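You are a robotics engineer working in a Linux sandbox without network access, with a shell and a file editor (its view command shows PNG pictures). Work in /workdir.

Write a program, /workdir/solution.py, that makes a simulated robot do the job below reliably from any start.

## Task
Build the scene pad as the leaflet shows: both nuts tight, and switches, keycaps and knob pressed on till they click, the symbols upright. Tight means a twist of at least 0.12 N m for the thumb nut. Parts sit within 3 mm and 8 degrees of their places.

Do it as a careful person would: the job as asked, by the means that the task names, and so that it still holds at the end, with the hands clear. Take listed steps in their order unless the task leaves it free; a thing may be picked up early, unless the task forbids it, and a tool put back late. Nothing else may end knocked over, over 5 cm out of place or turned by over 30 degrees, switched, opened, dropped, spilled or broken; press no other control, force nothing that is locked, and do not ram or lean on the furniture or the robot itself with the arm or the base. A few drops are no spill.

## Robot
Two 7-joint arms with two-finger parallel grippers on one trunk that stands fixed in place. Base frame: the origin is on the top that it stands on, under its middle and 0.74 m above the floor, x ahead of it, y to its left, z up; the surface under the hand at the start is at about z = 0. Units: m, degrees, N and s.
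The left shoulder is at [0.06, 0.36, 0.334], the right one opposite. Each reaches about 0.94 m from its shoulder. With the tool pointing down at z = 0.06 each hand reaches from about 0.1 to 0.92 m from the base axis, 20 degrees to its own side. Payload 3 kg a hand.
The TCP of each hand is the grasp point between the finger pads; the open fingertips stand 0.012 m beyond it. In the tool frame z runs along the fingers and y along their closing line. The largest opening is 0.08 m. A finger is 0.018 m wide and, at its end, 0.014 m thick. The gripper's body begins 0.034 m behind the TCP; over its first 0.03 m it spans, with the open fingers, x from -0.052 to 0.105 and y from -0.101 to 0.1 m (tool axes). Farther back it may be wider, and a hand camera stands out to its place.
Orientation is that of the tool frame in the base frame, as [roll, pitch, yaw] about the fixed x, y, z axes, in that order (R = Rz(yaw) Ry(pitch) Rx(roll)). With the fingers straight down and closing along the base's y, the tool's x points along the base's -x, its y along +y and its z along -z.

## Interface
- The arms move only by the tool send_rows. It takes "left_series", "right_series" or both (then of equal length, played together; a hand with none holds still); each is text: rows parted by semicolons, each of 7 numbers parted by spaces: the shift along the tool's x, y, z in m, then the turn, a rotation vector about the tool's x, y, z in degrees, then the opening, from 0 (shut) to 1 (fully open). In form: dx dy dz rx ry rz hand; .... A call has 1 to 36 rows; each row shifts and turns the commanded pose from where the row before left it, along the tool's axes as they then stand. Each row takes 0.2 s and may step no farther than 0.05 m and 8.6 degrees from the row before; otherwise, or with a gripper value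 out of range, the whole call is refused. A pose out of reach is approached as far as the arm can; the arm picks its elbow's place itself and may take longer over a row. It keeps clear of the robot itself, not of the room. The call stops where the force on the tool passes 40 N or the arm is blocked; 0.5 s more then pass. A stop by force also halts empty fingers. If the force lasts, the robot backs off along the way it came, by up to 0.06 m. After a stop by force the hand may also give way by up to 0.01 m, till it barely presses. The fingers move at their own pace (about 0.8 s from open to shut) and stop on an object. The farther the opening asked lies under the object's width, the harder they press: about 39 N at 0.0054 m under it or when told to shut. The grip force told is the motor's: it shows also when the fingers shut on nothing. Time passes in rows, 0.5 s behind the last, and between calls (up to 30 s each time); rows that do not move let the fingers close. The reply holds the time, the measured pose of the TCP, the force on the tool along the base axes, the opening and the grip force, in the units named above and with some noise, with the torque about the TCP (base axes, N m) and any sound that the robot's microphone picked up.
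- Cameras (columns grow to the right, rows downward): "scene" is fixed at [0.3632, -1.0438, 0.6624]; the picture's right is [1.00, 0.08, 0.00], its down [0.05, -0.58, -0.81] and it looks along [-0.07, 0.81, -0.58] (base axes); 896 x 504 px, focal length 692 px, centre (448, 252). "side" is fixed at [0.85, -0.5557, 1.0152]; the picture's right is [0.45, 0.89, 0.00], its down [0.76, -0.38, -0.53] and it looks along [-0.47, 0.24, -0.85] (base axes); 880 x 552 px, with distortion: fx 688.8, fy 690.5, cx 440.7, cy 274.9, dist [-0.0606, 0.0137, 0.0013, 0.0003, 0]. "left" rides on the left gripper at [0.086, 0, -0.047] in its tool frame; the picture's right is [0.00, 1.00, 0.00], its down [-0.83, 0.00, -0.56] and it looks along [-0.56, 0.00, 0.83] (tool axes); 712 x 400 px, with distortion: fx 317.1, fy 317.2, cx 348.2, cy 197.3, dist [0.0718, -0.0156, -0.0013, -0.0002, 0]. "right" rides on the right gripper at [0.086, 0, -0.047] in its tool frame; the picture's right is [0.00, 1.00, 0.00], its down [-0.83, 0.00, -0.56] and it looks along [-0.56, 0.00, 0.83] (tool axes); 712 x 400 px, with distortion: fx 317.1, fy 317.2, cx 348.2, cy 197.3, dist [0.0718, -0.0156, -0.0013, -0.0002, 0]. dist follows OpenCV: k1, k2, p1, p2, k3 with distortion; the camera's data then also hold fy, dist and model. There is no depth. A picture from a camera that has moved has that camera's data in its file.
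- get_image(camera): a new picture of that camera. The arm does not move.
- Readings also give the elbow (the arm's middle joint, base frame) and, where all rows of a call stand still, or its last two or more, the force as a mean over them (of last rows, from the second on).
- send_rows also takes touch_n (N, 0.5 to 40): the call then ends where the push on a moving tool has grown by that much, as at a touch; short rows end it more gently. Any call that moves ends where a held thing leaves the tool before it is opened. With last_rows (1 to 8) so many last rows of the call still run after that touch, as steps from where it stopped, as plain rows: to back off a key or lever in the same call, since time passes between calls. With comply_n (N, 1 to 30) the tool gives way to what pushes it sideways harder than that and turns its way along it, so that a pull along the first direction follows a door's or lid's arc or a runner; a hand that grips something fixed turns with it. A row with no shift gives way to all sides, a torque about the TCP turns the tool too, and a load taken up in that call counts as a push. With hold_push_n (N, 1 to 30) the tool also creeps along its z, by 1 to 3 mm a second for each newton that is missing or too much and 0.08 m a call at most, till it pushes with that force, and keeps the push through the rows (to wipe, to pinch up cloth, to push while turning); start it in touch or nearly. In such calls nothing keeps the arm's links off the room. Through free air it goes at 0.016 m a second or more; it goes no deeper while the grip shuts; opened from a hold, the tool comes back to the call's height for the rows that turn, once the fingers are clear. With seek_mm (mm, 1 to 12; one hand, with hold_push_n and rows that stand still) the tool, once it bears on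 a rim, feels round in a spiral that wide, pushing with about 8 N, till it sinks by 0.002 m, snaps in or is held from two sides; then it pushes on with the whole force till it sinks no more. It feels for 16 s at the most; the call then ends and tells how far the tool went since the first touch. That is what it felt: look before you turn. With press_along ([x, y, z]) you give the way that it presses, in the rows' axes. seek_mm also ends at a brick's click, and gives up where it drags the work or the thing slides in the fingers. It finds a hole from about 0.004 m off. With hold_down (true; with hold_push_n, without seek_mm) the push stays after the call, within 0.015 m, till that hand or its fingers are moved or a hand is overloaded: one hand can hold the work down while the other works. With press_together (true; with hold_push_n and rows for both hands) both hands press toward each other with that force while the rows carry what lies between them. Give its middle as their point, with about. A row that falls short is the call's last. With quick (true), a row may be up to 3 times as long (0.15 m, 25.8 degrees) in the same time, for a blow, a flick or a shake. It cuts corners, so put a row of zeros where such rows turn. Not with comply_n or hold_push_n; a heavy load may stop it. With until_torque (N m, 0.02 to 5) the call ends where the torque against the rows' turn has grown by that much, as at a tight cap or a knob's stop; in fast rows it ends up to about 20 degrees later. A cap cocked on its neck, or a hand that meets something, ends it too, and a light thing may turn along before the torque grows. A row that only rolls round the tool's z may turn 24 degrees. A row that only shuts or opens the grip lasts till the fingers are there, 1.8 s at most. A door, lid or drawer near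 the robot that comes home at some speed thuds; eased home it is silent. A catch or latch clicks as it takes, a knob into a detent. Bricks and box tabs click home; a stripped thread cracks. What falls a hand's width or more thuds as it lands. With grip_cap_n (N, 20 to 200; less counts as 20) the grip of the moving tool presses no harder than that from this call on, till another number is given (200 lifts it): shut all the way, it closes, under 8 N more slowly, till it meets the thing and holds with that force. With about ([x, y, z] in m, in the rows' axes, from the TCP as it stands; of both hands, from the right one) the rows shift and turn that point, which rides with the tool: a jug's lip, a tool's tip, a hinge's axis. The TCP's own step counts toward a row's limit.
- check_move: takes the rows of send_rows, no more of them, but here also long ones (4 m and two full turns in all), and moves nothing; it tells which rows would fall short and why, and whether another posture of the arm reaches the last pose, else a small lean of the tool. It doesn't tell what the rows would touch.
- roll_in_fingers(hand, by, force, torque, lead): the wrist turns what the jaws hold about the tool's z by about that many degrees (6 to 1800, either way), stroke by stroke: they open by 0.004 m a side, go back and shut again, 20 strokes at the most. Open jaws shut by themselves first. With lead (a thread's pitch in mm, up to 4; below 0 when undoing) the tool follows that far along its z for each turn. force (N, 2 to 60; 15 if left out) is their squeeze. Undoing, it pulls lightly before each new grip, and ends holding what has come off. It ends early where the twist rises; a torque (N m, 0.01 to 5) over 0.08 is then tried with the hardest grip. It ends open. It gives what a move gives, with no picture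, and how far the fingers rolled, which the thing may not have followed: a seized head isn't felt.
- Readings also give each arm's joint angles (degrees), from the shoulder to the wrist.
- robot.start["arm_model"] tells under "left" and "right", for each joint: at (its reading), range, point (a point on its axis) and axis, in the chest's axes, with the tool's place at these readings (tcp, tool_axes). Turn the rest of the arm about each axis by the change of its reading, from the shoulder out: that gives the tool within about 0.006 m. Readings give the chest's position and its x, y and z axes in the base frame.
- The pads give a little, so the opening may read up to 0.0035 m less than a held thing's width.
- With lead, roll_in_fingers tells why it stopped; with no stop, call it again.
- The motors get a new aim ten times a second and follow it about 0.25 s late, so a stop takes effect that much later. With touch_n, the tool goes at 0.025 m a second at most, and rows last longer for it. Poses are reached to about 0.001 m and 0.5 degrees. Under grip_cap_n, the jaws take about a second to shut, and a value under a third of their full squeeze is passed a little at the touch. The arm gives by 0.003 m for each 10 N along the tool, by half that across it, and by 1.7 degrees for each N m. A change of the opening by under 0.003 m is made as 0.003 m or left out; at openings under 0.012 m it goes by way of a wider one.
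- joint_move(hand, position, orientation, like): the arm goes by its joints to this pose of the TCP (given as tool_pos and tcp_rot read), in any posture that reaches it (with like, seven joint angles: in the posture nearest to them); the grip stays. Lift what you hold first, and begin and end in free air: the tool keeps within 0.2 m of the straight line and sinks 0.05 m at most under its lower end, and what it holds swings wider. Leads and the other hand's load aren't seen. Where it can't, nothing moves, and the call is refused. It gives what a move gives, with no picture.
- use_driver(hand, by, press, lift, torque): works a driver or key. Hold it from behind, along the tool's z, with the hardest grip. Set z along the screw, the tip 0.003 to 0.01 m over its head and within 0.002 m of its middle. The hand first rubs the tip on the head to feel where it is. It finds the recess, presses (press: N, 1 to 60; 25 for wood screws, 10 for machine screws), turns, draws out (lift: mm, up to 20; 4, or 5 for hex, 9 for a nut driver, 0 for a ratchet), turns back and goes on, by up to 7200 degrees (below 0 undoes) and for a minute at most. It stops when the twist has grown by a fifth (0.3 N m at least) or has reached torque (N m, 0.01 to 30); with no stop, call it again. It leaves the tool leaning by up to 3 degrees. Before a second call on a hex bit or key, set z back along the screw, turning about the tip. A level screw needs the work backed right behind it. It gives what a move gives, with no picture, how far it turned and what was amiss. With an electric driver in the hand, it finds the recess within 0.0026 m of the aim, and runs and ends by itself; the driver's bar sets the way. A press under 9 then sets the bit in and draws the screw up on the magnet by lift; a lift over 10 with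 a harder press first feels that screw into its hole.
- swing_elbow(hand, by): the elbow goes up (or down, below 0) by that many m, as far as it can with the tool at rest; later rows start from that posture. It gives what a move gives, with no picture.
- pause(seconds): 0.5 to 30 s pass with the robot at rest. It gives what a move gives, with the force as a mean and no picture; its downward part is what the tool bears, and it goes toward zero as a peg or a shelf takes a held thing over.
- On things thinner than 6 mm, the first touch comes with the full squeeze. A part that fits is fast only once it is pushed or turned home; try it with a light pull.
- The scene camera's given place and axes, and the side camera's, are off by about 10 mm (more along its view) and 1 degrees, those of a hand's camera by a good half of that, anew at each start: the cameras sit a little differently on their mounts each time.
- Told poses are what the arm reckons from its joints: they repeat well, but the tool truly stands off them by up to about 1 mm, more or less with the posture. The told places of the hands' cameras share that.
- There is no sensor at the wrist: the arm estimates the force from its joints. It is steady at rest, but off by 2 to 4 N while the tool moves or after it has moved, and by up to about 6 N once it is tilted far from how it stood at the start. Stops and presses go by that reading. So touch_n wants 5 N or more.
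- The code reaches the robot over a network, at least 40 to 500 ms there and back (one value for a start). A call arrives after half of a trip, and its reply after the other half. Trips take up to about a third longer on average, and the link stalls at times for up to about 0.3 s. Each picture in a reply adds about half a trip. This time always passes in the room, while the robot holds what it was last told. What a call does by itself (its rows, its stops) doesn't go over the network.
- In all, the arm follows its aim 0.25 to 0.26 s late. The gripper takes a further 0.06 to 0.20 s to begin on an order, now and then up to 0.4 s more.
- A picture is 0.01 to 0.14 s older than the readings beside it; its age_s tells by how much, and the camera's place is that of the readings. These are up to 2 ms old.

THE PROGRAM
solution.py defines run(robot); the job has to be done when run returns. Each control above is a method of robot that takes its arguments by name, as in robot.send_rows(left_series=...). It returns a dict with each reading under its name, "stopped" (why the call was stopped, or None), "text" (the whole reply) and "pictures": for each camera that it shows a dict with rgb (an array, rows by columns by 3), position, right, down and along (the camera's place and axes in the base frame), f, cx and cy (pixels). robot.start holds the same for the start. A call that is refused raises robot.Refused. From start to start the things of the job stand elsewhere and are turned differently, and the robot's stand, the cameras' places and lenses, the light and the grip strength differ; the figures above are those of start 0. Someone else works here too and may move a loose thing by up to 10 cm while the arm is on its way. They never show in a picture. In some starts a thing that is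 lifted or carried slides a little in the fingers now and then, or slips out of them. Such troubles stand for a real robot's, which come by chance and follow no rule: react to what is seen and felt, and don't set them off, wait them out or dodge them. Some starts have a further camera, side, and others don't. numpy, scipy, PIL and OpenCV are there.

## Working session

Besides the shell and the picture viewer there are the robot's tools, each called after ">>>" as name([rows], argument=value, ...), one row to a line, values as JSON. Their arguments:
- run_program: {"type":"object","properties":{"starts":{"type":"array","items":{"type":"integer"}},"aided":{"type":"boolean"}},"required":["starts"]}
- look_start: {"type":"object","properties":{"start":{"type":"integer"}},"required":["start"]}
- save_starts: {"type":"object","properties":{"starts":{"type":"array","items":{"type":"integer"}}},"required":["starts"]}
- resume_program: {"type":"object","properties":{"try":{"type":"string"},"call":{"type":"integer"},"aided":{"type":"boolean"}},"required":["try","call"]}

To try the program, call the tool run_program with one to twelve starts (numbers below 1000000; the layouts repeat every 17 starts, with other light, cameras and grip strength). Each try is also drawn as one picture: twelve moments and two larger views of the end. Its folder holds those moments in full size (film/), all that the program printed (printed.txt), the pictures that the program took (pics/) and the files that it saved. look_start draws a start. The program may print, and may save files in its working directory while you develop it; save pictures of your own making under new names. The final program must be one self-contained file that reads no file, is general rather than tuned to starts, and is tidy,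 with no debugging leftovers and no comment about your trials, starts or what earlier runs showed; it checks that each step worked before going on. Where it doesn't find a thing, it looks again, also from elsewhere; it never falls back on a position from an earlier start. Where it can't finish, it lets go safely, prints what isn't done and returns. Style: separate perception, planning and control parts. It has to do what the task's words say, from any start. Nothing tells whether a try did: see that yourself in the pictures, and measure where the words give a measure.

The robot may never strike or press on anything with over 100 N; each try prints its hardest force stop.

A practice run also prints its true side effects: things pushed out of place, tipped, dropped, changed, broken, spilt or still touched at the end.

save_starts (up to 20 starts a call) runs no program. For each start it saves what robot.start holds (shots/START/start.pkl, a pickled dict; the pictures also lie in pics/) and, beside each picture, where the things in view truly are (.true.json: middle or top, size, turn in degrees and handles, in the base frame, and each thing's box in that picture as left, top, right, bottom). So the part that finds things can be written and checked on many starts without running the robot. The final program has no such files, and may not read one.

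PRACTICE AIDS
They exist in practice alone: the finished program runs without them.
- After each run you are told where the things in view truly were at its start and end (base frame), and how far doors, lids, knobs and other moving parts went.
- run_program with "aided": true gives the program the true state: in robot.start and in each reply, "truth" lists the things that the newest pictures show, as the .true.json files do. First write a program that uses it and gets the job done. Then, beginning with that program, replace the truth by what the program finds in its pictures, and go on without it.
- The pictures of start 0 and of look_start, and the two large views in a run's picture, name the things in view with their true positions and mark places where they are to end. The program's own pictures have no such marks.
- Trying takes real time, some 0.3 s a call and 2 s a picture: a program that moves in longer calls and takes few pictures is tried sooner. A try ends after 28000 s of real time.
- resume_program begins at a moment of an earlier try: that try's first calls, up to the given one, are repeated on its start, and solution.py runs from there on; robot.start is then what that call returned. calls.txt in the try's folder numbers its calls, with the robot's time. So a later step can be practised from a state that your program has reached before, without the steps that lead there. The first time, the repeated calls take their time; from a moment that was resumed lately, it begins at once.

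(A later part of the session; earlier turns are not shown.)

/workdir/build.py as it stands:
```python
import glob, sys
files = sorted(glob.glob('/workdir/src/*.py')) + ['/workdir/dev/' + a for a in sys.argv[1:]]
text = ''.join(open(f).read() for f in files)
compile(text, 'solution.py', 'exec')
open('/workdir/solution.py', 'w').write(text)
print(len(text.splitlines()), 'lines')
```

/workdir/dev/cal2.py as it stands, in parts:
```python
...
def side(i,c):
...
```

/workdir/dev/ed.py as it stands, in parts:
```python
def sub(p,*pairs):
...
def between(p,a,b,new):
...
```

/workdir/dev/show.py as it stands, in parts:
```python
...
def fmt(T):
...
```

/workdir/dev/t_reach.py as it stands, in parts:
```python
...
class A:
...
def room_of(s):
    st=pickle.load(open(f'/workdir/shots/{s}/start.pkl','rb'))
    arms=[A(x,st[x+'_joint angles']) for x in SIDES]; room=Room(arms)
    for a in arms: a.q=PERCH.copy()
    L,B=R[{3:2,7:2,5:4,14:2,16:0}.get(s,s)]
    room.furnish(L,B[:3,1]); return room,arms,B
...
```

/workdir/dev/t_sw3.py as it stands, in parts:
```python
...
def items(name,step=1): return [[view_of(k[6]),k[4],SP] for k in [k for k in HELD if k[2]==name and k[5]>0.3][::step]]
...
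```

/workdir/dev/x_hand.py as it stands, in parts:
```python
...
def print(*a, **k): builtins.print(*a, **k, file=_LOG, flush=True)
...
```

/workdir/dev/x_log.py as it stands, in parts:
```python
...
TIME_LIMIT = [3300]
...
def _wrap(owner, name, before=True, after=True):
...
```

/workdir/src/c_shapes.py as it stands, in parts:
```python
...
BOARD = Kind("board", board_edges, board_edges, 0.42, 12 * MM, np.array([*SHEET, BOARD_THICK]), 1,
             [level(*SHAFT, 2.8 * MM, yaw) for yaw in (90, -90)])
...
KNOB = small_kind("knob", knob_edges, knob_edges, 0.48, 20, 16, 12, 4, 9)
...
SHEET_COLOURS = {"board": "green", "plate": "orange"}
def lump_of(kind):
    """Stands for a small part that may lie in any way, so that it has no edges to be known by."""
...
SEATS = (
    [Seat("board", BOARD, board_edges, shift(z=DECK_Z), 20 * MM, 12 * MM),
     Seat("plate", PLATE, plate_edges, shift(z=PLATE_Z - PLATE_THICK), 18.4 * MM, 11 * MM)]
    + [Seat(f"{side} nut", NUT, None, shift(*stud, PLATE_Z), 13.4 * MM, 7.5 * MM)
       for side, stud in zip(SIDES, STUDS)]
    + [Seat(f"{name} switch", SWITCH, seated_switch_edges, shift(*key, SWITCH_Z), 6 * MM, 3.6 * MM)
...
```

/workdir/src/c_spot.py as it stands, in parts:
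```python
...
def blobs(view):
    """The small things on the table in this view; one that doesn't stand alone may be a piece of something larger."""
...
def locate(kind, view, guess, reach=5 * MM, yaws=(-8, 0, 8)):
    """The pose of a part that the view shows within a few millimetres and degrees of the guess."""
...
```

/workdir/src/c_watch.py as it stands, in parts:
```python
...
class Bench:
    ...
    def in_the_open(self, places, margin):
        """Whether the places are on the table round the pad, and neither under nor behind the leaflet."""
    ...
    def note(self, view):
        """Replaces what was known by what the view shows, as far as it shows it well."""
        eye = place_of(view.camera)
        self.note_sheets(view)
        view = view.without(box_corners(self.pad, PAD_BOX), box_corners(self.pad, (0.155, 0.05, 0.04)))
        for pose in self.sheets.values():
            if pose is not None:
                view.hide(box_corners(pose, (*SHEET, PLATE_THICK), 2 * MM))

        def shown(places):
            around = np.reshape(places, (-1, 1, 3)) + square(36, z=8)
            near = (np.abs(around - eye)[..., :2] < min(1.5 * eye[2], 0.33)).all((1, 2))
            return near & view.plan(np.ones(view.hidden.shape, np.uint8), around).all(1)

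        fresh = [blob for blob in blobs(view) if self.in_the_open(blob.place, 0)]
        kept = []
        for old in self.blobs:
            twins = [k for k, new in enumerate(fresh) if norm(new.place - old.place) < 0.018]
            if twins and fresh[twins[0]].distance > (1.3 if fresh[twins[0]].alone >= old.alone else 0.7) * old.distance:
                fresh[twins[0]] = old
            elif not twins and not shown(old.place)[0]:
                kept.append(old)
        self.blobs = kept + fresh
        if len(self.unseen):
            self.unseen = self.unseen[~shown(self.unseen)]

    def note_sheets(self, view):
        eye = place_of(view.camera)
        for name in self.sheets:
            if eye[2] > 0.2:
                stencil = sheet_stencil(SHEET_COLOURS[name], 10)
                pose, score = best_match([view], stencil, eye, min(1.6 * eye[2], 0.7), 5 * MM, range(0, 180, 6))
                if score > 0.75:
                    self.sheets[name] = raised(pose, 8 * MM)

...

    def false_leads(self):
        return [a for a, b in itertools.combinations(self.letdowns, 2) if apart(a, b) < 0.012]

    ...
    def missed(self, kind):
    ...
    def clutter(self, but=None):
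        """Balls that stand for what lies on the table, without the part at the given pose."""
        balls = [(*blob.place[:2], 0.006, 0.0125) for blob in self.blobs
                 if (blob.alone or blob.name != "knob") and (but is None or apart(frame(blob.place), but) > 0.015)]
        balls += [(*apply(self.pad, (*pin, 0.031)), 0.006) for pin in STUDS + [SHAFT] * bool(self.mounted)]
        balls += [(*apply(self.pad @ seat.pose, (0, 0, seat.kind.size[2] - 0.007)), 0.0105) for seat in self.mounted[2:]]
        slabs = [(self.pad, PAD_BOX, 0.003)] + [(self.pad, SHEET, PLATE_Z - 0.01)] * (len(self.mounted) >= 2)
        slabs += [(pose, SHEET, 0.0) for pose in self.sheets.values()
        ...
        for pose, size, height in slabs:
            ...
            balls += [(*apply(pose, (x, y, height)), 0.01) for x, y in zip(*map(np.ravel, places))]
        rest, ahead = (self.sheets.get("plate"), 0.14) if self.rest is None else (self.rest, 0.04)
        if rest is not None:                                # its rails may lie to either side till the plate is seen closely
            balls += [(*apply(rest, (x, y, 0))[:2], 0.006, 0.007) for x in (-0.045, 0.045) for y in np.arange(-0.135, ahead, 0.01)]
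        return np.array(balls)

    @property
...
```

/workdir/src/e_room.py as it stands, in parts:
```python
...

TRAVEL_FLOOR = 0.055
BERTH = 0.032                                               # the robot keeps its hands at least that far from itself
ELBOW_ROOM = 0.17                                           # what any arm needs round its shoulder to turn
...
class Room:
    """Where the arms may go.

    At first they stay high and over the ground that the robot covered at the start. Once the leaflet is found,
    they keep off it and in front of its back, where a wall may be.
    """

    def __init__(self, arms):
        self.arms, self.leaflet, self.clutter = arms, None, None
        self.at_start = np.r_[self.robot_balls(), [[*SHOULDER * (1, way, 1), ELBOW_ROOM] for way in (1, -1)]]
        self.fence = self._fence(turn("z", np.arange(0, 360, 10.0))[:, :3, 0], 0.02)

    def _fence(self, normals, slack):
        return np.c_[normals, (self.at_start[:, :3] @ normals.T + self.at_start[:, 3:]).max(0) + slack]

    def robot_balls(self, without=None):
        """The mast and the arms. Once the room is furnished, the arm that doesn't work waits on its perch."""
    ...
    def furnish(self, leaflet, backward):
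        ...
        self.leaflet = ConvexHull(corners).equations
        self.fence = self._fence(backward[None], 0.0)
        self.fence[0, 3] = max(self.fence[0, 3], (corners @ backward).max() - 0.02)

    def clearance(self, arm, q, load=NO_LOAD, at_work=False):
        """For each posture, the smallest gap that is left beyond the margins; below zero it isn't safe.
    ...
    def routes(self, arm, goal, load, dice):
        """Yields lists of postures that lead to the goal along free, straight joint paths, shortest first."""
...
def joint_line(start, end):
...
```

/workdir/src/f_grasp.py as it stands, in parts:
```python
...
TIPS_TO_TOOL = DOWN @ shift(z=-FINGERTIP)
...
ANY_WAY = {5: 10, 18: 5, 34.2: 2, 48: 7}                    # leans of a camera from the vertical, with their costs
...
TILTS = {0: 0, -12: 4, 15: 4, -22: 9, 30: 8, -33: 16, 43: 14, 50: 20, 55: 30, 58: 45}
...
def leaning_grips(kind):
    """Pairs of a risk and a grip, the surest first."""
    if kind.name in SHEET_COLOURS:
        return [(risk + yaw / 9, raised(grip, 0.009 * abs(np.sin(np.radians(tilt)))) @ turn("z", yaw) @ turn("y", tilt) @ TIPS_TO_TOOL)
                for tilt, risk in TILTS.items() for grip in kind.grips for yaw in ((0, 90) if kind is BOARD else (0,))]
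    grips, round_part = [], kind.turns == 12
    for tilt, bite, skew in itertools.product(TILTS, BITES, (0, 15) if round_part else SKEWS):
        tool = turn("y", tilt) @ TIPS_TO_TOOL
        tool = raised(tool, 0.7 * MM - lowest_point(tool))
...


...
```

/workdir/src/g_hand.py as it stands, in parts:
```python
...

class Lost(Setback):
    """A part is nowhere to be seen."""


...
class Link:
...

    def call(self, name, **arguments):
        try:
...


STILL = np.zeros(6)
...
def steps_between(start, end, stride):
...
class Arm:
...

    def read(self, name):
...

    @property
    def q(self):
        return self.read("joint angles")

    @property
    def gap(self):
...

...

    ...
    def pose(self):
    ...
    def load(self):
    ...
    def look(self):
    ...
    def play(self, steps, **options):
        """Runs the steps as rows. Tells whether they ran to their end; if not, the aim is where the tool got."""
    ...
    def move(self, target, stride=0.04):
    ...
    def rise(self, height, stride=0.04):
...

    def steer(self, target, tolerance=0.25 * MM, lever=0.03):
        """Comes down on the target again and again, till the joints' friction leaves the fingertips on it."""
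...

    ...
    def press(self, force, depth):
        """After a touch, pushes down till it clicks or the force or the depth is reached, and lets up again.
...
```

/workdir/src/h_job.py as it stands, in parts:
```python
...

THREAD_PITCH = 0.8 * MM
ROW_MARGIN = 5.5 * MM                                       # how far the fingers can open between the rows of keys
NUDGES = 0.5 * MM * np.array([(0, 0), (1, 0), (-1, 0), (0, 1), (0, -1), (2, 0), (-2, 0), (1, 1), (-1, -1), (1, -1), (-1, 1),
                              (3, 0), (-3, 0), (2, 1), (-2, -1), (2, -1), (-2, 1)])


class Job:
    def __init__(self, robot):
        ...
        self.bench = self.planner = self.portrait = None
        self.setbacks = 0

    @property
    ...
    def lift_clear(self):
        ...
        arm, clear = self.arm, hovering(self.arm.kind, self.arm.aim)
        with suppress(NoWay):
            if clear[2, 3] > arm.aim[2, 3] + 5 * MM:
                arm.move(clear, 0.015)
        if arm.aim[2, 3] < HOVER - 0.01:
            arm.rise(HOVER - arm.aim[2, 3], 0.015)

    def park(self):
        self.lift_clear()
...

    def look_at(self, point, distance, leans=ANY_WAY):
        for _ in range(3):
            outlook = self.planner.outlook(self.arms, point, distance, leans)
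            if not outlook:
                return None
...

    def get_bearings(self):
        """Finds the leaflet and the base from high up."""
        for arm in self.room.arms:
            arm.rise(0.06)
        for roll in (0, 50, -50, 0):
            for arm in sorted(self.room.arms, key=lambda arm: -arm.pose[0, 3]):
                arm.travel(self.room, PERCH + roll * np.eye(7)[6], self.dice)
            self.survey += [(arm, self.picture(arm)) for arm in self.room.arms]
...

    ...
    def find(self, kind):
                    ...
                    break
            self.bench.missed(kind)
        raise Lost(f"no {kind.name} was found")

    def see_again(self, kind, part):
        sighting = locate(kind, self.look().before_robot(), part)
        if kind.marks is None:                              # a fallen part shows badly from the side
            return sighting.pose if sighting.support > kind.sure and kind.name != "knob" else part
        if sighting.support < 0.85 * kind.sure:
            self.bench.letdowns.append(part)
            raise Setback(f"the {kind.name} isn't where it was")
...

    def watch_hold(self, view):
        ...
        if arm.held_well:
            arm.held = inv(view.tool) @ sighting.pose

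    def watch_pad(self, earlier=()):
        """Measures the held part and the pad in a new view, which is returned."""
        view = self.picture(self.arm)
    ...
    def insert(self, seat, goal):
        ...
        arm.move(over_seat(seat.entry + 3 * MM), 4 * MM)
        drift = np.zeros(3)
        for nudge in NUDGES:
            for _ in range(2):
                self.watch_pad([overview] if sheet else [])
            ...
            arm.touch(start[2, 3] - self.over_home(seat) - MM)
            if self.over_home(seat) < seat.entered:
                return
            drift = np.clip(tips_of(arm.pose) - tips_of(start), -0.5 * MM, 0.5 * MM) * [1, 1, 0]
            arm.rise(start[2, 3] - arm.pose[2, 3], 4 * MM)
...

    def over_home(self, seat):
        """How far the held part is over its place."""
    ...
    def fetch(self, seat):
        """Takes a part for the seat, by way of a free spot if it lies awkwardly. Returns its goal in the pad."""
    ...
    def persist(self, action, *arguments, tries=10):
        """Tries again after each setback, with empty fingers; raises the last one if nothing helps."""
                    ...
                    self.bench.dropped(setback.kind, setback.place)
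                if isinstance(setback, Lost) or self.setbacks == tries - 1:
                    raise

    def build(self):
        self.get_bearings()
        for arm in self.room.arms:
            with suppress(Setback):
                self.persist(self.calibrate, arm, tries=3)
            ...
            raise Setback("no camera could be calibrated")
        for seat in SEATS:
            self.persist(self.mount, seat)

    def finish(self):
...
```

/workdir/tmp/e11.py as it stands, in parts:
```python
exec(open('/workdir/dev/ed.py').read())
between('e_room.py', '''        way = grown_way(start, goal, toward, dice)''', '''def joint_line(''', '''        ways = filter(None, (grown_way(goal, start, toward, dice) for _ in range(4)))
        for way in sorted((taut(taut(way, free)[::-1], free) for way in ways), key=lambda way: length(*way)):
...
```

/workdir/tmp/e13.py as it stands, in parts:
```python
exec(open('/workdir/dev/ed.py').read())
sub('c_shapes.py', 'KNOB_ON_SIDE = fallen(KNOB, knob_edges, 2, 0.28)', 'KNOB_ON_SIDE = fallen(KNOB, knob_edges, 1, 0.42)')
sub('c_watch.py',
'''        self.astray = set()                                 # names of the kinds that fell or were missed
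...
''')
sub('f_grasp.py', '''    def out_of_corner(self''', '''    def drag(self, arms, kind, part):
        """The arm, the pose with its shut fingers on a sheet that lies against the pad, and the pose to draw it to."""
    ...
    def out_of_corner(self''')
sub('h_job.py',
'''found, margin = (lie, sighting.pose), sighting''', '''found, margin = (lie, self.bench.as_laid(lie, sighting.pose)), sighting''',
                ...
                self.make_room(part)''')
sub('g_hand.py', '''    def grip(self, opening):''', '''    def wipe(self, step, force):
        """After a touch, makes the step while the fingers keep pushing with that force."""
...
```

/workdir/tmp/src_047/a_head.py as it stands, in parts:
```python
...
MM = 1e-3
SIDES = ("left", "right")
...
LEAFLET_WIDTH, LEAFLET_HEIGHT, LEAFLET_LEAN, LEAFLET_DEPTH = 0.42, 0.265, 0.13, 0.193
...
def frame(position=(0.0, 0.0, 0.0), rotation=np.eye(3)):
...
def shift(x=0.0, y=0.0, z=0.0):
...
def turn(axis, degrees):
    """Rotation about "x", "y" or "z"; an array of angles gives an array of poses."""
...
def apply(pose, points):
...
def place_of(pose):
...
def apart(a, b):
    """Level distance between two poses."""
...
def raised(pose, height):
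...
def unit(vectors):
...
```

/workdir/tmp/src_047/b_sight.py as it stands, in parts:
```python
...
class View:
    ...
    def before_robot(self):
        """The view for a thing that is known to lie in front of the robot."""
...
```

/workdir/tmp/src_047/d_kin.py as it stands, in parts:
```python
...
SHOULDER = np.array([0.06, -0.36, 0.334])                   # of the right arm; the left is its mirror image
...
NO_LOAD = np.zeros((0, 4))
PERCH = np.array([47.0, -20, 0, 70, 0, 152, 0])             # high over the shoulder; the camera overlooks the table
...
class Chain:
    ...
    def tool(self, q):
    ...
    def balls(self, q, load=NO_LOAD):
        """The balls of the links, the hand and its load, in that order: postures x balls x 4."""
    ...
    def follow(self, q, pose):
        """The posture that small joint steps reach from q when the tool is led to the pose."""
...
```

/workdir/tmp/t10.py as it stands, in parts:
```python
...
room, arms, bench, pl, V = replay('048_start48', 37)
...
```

View /workdir/tmp/v.png

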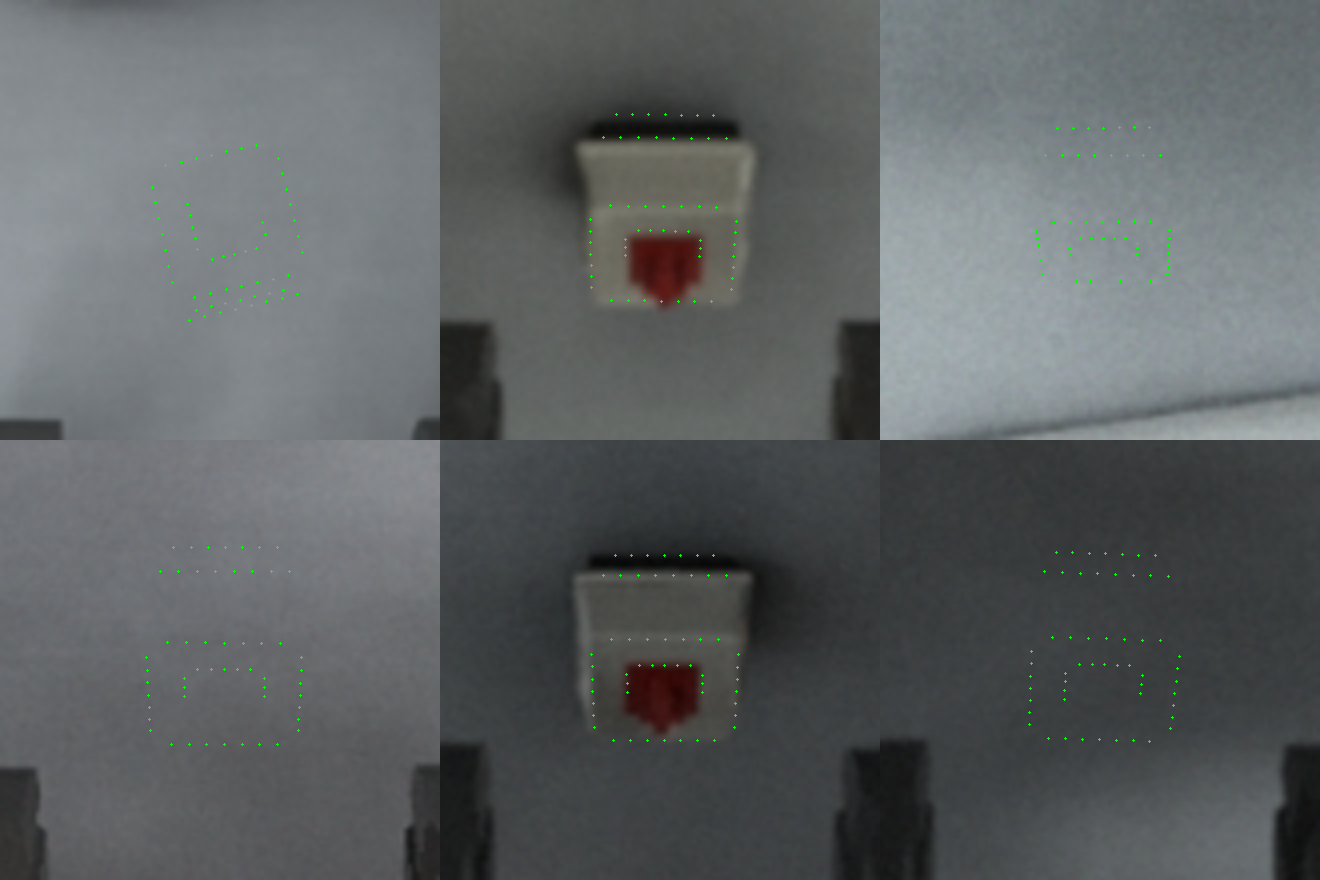

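```bash
cd /workdir; cp -r src tmp/src_048; cat > tmp/e14.py <<'E'
exec(open('/workdir/dev/ed.py').read())
# start: draw the hands in before they go up
sub('e_room.py','''        self.at_start = np.r_[self.robot_balls(), [[*SHOULDER * (1, way, 1), ELBOW_ROOM] for way in (1, -1)]]
        self.fence = self._fence(turn("z", np.arange(0, 360, 10.0))[:, :3, 0], 0.02)

    def _fence(self, normals, slack):
        return np.c_[normals, (self.at_start[:, :3] @ normals.T + self.at_start[:, 3:]).max(0) + slack]
''','''        self.at_start, self.fence = self._taken_up(), None

    def _taken_up(self):
        return np.r_[self.robot_balls(), [[*SHOULDER * (1, way, 1), ELBOW_ROOM] for way in (1, -1)]]

    def fence_in(self):
        self.fence = fence_round(self._taken_up(), turn("z", np.arange(0, 360, 10.0))[:, :3, 0], 0.02)
''','''        self.fence = self._fence(backward[None], 0.0)
''','''        self.fence = fence_round(self.at_start, backward[None], 0.0)
''','''    At first they stay high and over the ground that the robot covered at the start. Once the leaflet is found,
    they keep off it and in front of its back, where a wall may be.
''','''    At first they stay high and over the ground that the robot covers with its hands drawn in. Once the leaflet is
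    found, they keep off it and in front of its back, where a wall may be.
''','''TRAVEL_FLOOR = 0.055
''','''def fence_round(balls, normals, slack):
    """Planes with these outward normals that enclose the balls."""
    return np.c_[normals, (balls[:, :3] @ normals.T + balls[:, 3:]).max(0) + slack]


TRAVEL_FLOOR = 0.055
''')
sub('g_hand.py','''    def steer(self''','''    def draw_in(self):
        """Feels its way up to over the leaflet's height, and draws the hand toward its shoulder, away from any shelf."""
        above = raised(self.aim, max(0.0, LEAFLET_HEIGHT + 0.048 - self.aim[2, 3]))
        self.play(steps_between(self.aim, above, 2.5 * MM) + [STILL], touch_n=10)
        outward = (place_of(self.aim) - self.chain.mirror[:3, :3] @ SHOULDER) * (1, 1, 0)
        self.move(frame(-max(0.0, norm(outward) - 0.48) * unit(outward)) @ self.aim, 0.02)

    def steer(self''')
sub('h_job.py','''            arm.rise(0.06)
''','''            arm.draw_in()
        self.room.fence_in()
''','''        self.get_bearings()
        for arm in self.room.arms:
            with suppress''','''        with suppress(NoWay):
            self.get_bearings()
        if not self.bench:
            self.room.fence_in(0.12)
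            self.get_bearings()
        for arm in self.room.arms:
            with suppress''') if 0 else None
sub('h_job.py','''        for arm in self.room.arms:
            arm.rise(0.06)
''','''        for arm in self.room.arms:
            if arm.pose[2, 3] < 0.4:
                arm.draw_in()
        self.room.fence_in(0.02 + 0.04 * self.setbacks)
''','''        self.get_bearings()
        for arm in self.room.arms:
            with suppress''','''        self.persist(self.get_bearings, tries=3)
        for arm in self.room.arms:
            with suppress''',
# dim pictures
'''        if sighting.support < 0.85 * kind.sure:
            self.bench.letdowns''','''        if sighting.support < (0.55 if apart(sighting.pose, part) < 1.5 * MM else 0.85) * kind.sure:
            self.bench.letdowns''',
# lumps
'''        sighting = locate(kind, self.look().before_robot(), part)
''','''        view = self.look().before_robot()
        if kind.edges is None:
            return part
        sighting = locate(kind, view, part)
''',
'''            self.bench.missed(kind)
        raise Lost''','''            lump = self.bench.lump(kind)
            self.bench.missed(kind)
            if lump is not None:
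                return lump_of(kind), lump
        raise Lost''',
# knob
'''            arm.held = inv(view.tool) @ sighting.pose
''','''            arm.held = inv(view.tool) @ sighting.pose
        if kind is KNOB:                                    # the fingers centre it better than its faint edges tell
            arm.held[1, 3] = 0.0
''',
'''        drift = np.zeros(3)
        for nudge in NUDGES:
''','''        drift = np.zeros(3)
        for nudge in NUDGES - (0 if sheet else PARALLAX * (2 if seat.kind is KNOB else 1), 0):
''',
'''            if self.over_home(seat) < seat.entered:
                return
''','''            if seat.kind is KNOB and self.over_home(seat) > seat.entered:    # it may stick in its lead-in
                arm.press(10, 3 * MM)
            if self.over_home(seat) < seat.entered:
                return
''',
'''                              (3, 0), (-3, 0), (2, 1), (-2, -1), (2, -1), (-2, 1)])
''','''                              (3, 0), (-3, 0), (0, 2), (0, -2), (2, 1.5), (-2, -1.5), (2, -1.5), (-2, 1.5)])
PARALLAX = 0.45 * MM                                        # the slanting camera sees a seat that much too near
''')
sub('e_room.py','''    def fence_in(self):
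        self.fence = fence_round(self._taken_up(), turn("z", np.arange(0, 360, 10.0))[:, :3, 0], 0.02)
''','''    def fence_in(self, slack):
        self.fence = fence_round(self._taken_up(), turn("z", np.arange(0, 360, 10.0))[:, :3, 0], slack)
''')
sub('c_watch.py','''    def false_leads(self):
''','''    def lump(self, kind):
        """The rough pose of a thing that has the colours of a part gone astray, though no known outline; or None."""
        alike = [blob for blob in self.blobs if blob.alone and blob.name == kind.name != "knob"]
        return frame(alike[0].place) if alike and kind.name in self.astray else None

    def false_leads(self):
''','''        fresh = [blob for blob in blobs(view) if self.in_the_open(blob.place, 0)]
''','''        fresh = [blob for blob in blobs(view) if self.in_the_open(blob.place, 0) and not self._is_rail(blob)]
''','''    def note_sheets(self, view):
''','''    def _is_rail(self, blob):
        return blob.name == "knob" and self.rest is not None and norm(self.rails()[:, :2] - blob.place[:2], axis=1).min() < 0.01

    def rails(self):
        """Balls for the rails under the plate, which may reach out to either side till the plate is seen closely."""
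        rest, ahead = (self.sheets.get("plate"), 0.14) if self.rest is None else (self.rest, 0.04)
        places = [] if rest is None else itertools.product((-0.045, 0.045), np.arange(-0.135, ahead, 0.01), [0])
        return np.reshape([(*apply(rest, place)[:2], 0.006, 0.007) for place in places], (-1, 4))

    def note_sheets(self, view):
''','''        rest, ahead = (self.sheets.get("plate"), 0.14) if self.rest is None else (self.rest, 0.04)
        if rest is not None:                                # its rails may lie to either side till the plate is seen closely
            balls += [(*apply(rest, (x, y, 0))[:2], 0.006, 0.007) for x in (-0.045, 0.045) for y in np.arange(-0.135, ahead, 0.01)]
        return np.array(balls)
''','''        return np.r_[balls, self.rails()]
''')
between('f_grasp.py','''    if kind.name in SHEET_COLOURS:
        return [(risk + yaw / 9''','''    grips, round_part''','''    if kind.name in SHEET_COLOURS:
        ways = [(0, np.eye(4)), (10, turn("z", 90))] if kind is BOARD else [(abs(x) / 4, shift(x * MM)) for x in (0, 22, -22, 44, 66)]
        grips = [(risk + more, raised(grip, 0.009 * abs(np.sin(np.radians(tilt)))) @ way @ turn("y", tilt) @ TIPS_TO_TOOL)
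                 for tilt, risk in TILTS.items() for grip in kind.grips for more, way in ways]
        return sorted(grips, key=lambda pair: pair[0])
''')
E
python tmp/e14.py && python build.py && sed -i 's/room=Room(arms)$/room=Room(arms); room.fence_in(0.02)/' dev/t_reach.py && python tmp/t10.py | tail -1 | cut -c1-200; grep -n "def recover" -A8 src/h_job.py
```

```text
2482 lines
       [ 0.   ,  0.   ,  0.   ,  1.   ]]))]
548:    def recover(self):
549-        """Empties the fingers; a part that has clicked home stays there."""
550-        if self.arm.kind and self.link.clicked:
551-            self.release(self.arm.kind, ROW_MARGIN)
552-        elif self.arm.kind:
553-            self.put_aside()
554-        self.lift_clear()
555-
556-    def let_go(self):
```

```bash
cd /workdir; cat > tmp/e15.py <<'E'
exec(open('/workdir/dev/ed.py').read())
sub('g_hand.py','''class Lost(Setback):
    """A part is nowhere to be seen."""
''','''class Hopeless(Setback):
    """There is no use in trying again."""
''','''    def call(self, name''','''    @property
    def time(self):
        return float(self.readings["time_s"])

    def call(self, name''')
sub('h_job.py','raise Lost(','raise Hopeless(','isinstance(setback, Lost)','isinstance(setback, Hopeless)',
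'''        self.setbacks = 0
''','''        self.setbacks, self.deadline = 0, np.inf
''','''    def look_at(self, point, distance, leans=ANY_WAY):
''','''    def look_at(self, point, distance, leans=ANY_WAY):
        if self.link.time > self.deadline:
            raise Hopeless("one part takes too long")
''','''        for seat in SEATS:
            self.persist''','''        for seat in SEATS:
            self.deadline = self.link.time + PATIENCE
            self.persist''','''THREAD_PITCH = 0.8 * MM
''','''PATIENCE = 1200                                             # seconds for one part
THREAD_PITCH = 0.8 * MM
''')
E
python tmp/e15.py; python build.py; cat > tmp/t12.py <<'E'
exec(open('/workdir/dev/t_reach.py').read().split("if __name__=='__main__':\n  for")[0])
for s in sorted(int(f.split('/')[1]) for f in glob.glob('shots/*/start.pkl')):
    st=pickle.load(open(f'/workdir/shots/{s}/start.pkl','rb'))
    arms=[A(x,st[x+'_joint angles']) for x in SIDES]; room=Room(arms); out=[]
    for a in arms:
        p=a.chain.tool(a.q); p=raised(p,max(0,0.313-p[2,3])); a.q=a.chain.follow(a.q,p)
        o=(place_of(p)-a.chain.mirror[:3,:3]@SHOULDER)*(1,1,0)
        for k in np.linspace(0,1,8)[1:]: a.q=a.chain.follow(a.q,frame(-k*max(0,norm(o)-0.48)*unit(o))@p)
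    room.fence_in(0.02); dice=np.random.default_rng(0)
    for a in sorted(arms,key=lambda a:-a.chain.tool(a.q)[0,3]):
        t=time.time(); r=next(room.routes(a,PERCH,NO_LOAD,dice),None)
        if r is None: out.append(a.side[0]+' NONE c0 %.3f c1 %.3f'%tuple(room.clearance(a,np.array([a.q,PERCH]))))
        else:
            b=a.chain.balls(np.concatenate([joint_line(u,v) for u,v in zip([a.q]+r,r)])).reshape(-1,4); hi=b[b[:,2]+b[:,3]>0.6]
            out.append('%s%d x%.2f'%(a.side[0],len(r),(hi[:,0]+hi[:,3]).max()))
        a.q=PERCH.copy()
    ok=[bool(room.clearance(a,np.array([PERCH+r*np.eye(7)[6] for r in(50,-50)])).min()>0) for a in arms]
    print(s,*out,'' if all(ok) else ok,end=' | ')
E
python tmp/t12.py
```

```text
2490 lines
0 l1 x0.51 r2 x0.42  | 1 l2 x0.48 r1 x0.46  | 2 l1 x0.47 r1 x0.43  | 3 l1 x0.49 r2 x0.46  | 4 l1 x0.47 r2 x0.45  | 5 l1 x0.49 r2 x0.48  | 6 l1 x0.47 r3 x0.34  | 7 l1 x0.48 r2 x0.46  | 8 r1 x0.51 l1 x0.53  | 9 l1 x0.48 r2 x0.50  | 10 r2 x0.55 l1 x0.46  | 11 l1 x0.45 r2 x0.46  | 12 l1 x0.51 r2 x0.44  | 13 l1 x0.47 r3 x0.34  | 14 l1 x0.47 r2 x0.49  | 15 r1 x0.46 l2 x0.46  | 16 l1 x0.49 r2 x0.49  | 17 l1 x0.44 r2 x0.45  | 18 r1 x0.52 l2 x0.46  | 19 l1 x0.47 r2 x0.44  | 20 l1 x0.50 r2 x0.48  | 21 r2 x0.54 l1 x0.48  | 22 r2 x0.50 l1 x0.48  | 23 l1 x0.47 r2 x0.34  | 24 l1 x0.47 r2 x0.39  | 25 l2 x0.53 r1 x0.48  | 26 l1 x0.52 r1 x0.52  | 27 l1 x0.48 r1 x0.45  | 28 l1 x0.49 r2 x0.49  | 29 l1 x0.47 r2 x0.41  | 30 l1 x0.51 r2 x0.41  | 31 l1 x0.51 r2 x0.54  | 32 r1 x0.46 l2 x0.47  | 33 l1 x0.50 r2 x0.46  | 34 r2 x0.52 l1 x0.46  | 35 r1 x0.47 l2 x0.45  | 36 l1 x0.47 r2 x0.49  | 37 l1 x0.48 r1 x0.46  | 38 l1 x0.46 r3 x0.37  | 39 l1 x0.48 r2 x0.50  | 40 r2 x0.52 l1 x0.48  | 41 l1 x0.50 r2 x0.46  | 42 l2 x0.55 r1 x0.50  | 43 l1 x0.47 r1 x0.45  | 44 l1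 x0.54 r1 x0.56  | 45 l1 x0.48 r2 x0.44  | 46 l1 x0.48 r2 x0.46  | 47 l1 x0.46 r2 x0.41  | 48 r2 x0.50 l1 x0.47  | 49 r1 x0.47 l2 x0.48  | 50 l1 x0.47 r2 x0.48  | 51 r2 x0.52 l1 x0.47  | 52 r1 x0.47 l2 x0.47  | 53 l1 x0.49 r2 x0.47  | 54 l1 x0.47 r2 x0.48  | 55 l1 x0.46 r2 x0.48  | 56 r2 x0.53 l1 x0.50  | 
```

```bash
cd /workdir; cat > dev/q9.py <<'E'

TIME_LIMIT[0] = 640
for _n in 'try_to_take move_aside make_room drag_off'.split(): _wrap(Job, _n)
SEATS = [s for s in SEATS if s.label in ('board', 'plate', 'stop switch', 'stop cap', 'knob')]
_build9 = Job.build
def _build(self):
    _build9(self)
    print('built', round(self.link.time))
    if self.link.time < 520:
        examine = Job.examine; Job.examine = lambda *a: None
        self.bench.astray.add('switch'); self.bench.unseen = self.bench.unseen[:0]
        def stop(*a): raise Hopeless('lump moved')
        move = Job.move_aside
        def moved_aside(self, kind, part, plans):
            move(self, kind, part, plans); raise Hopeless('lump moved %s' % fmt(part))
        Job.move_aside = moved_aside
        self.fetch(SEATS[2])
Job.build = _build
E
python build.py show.py x_log.py q9.py
```

```text
2670 lines
```

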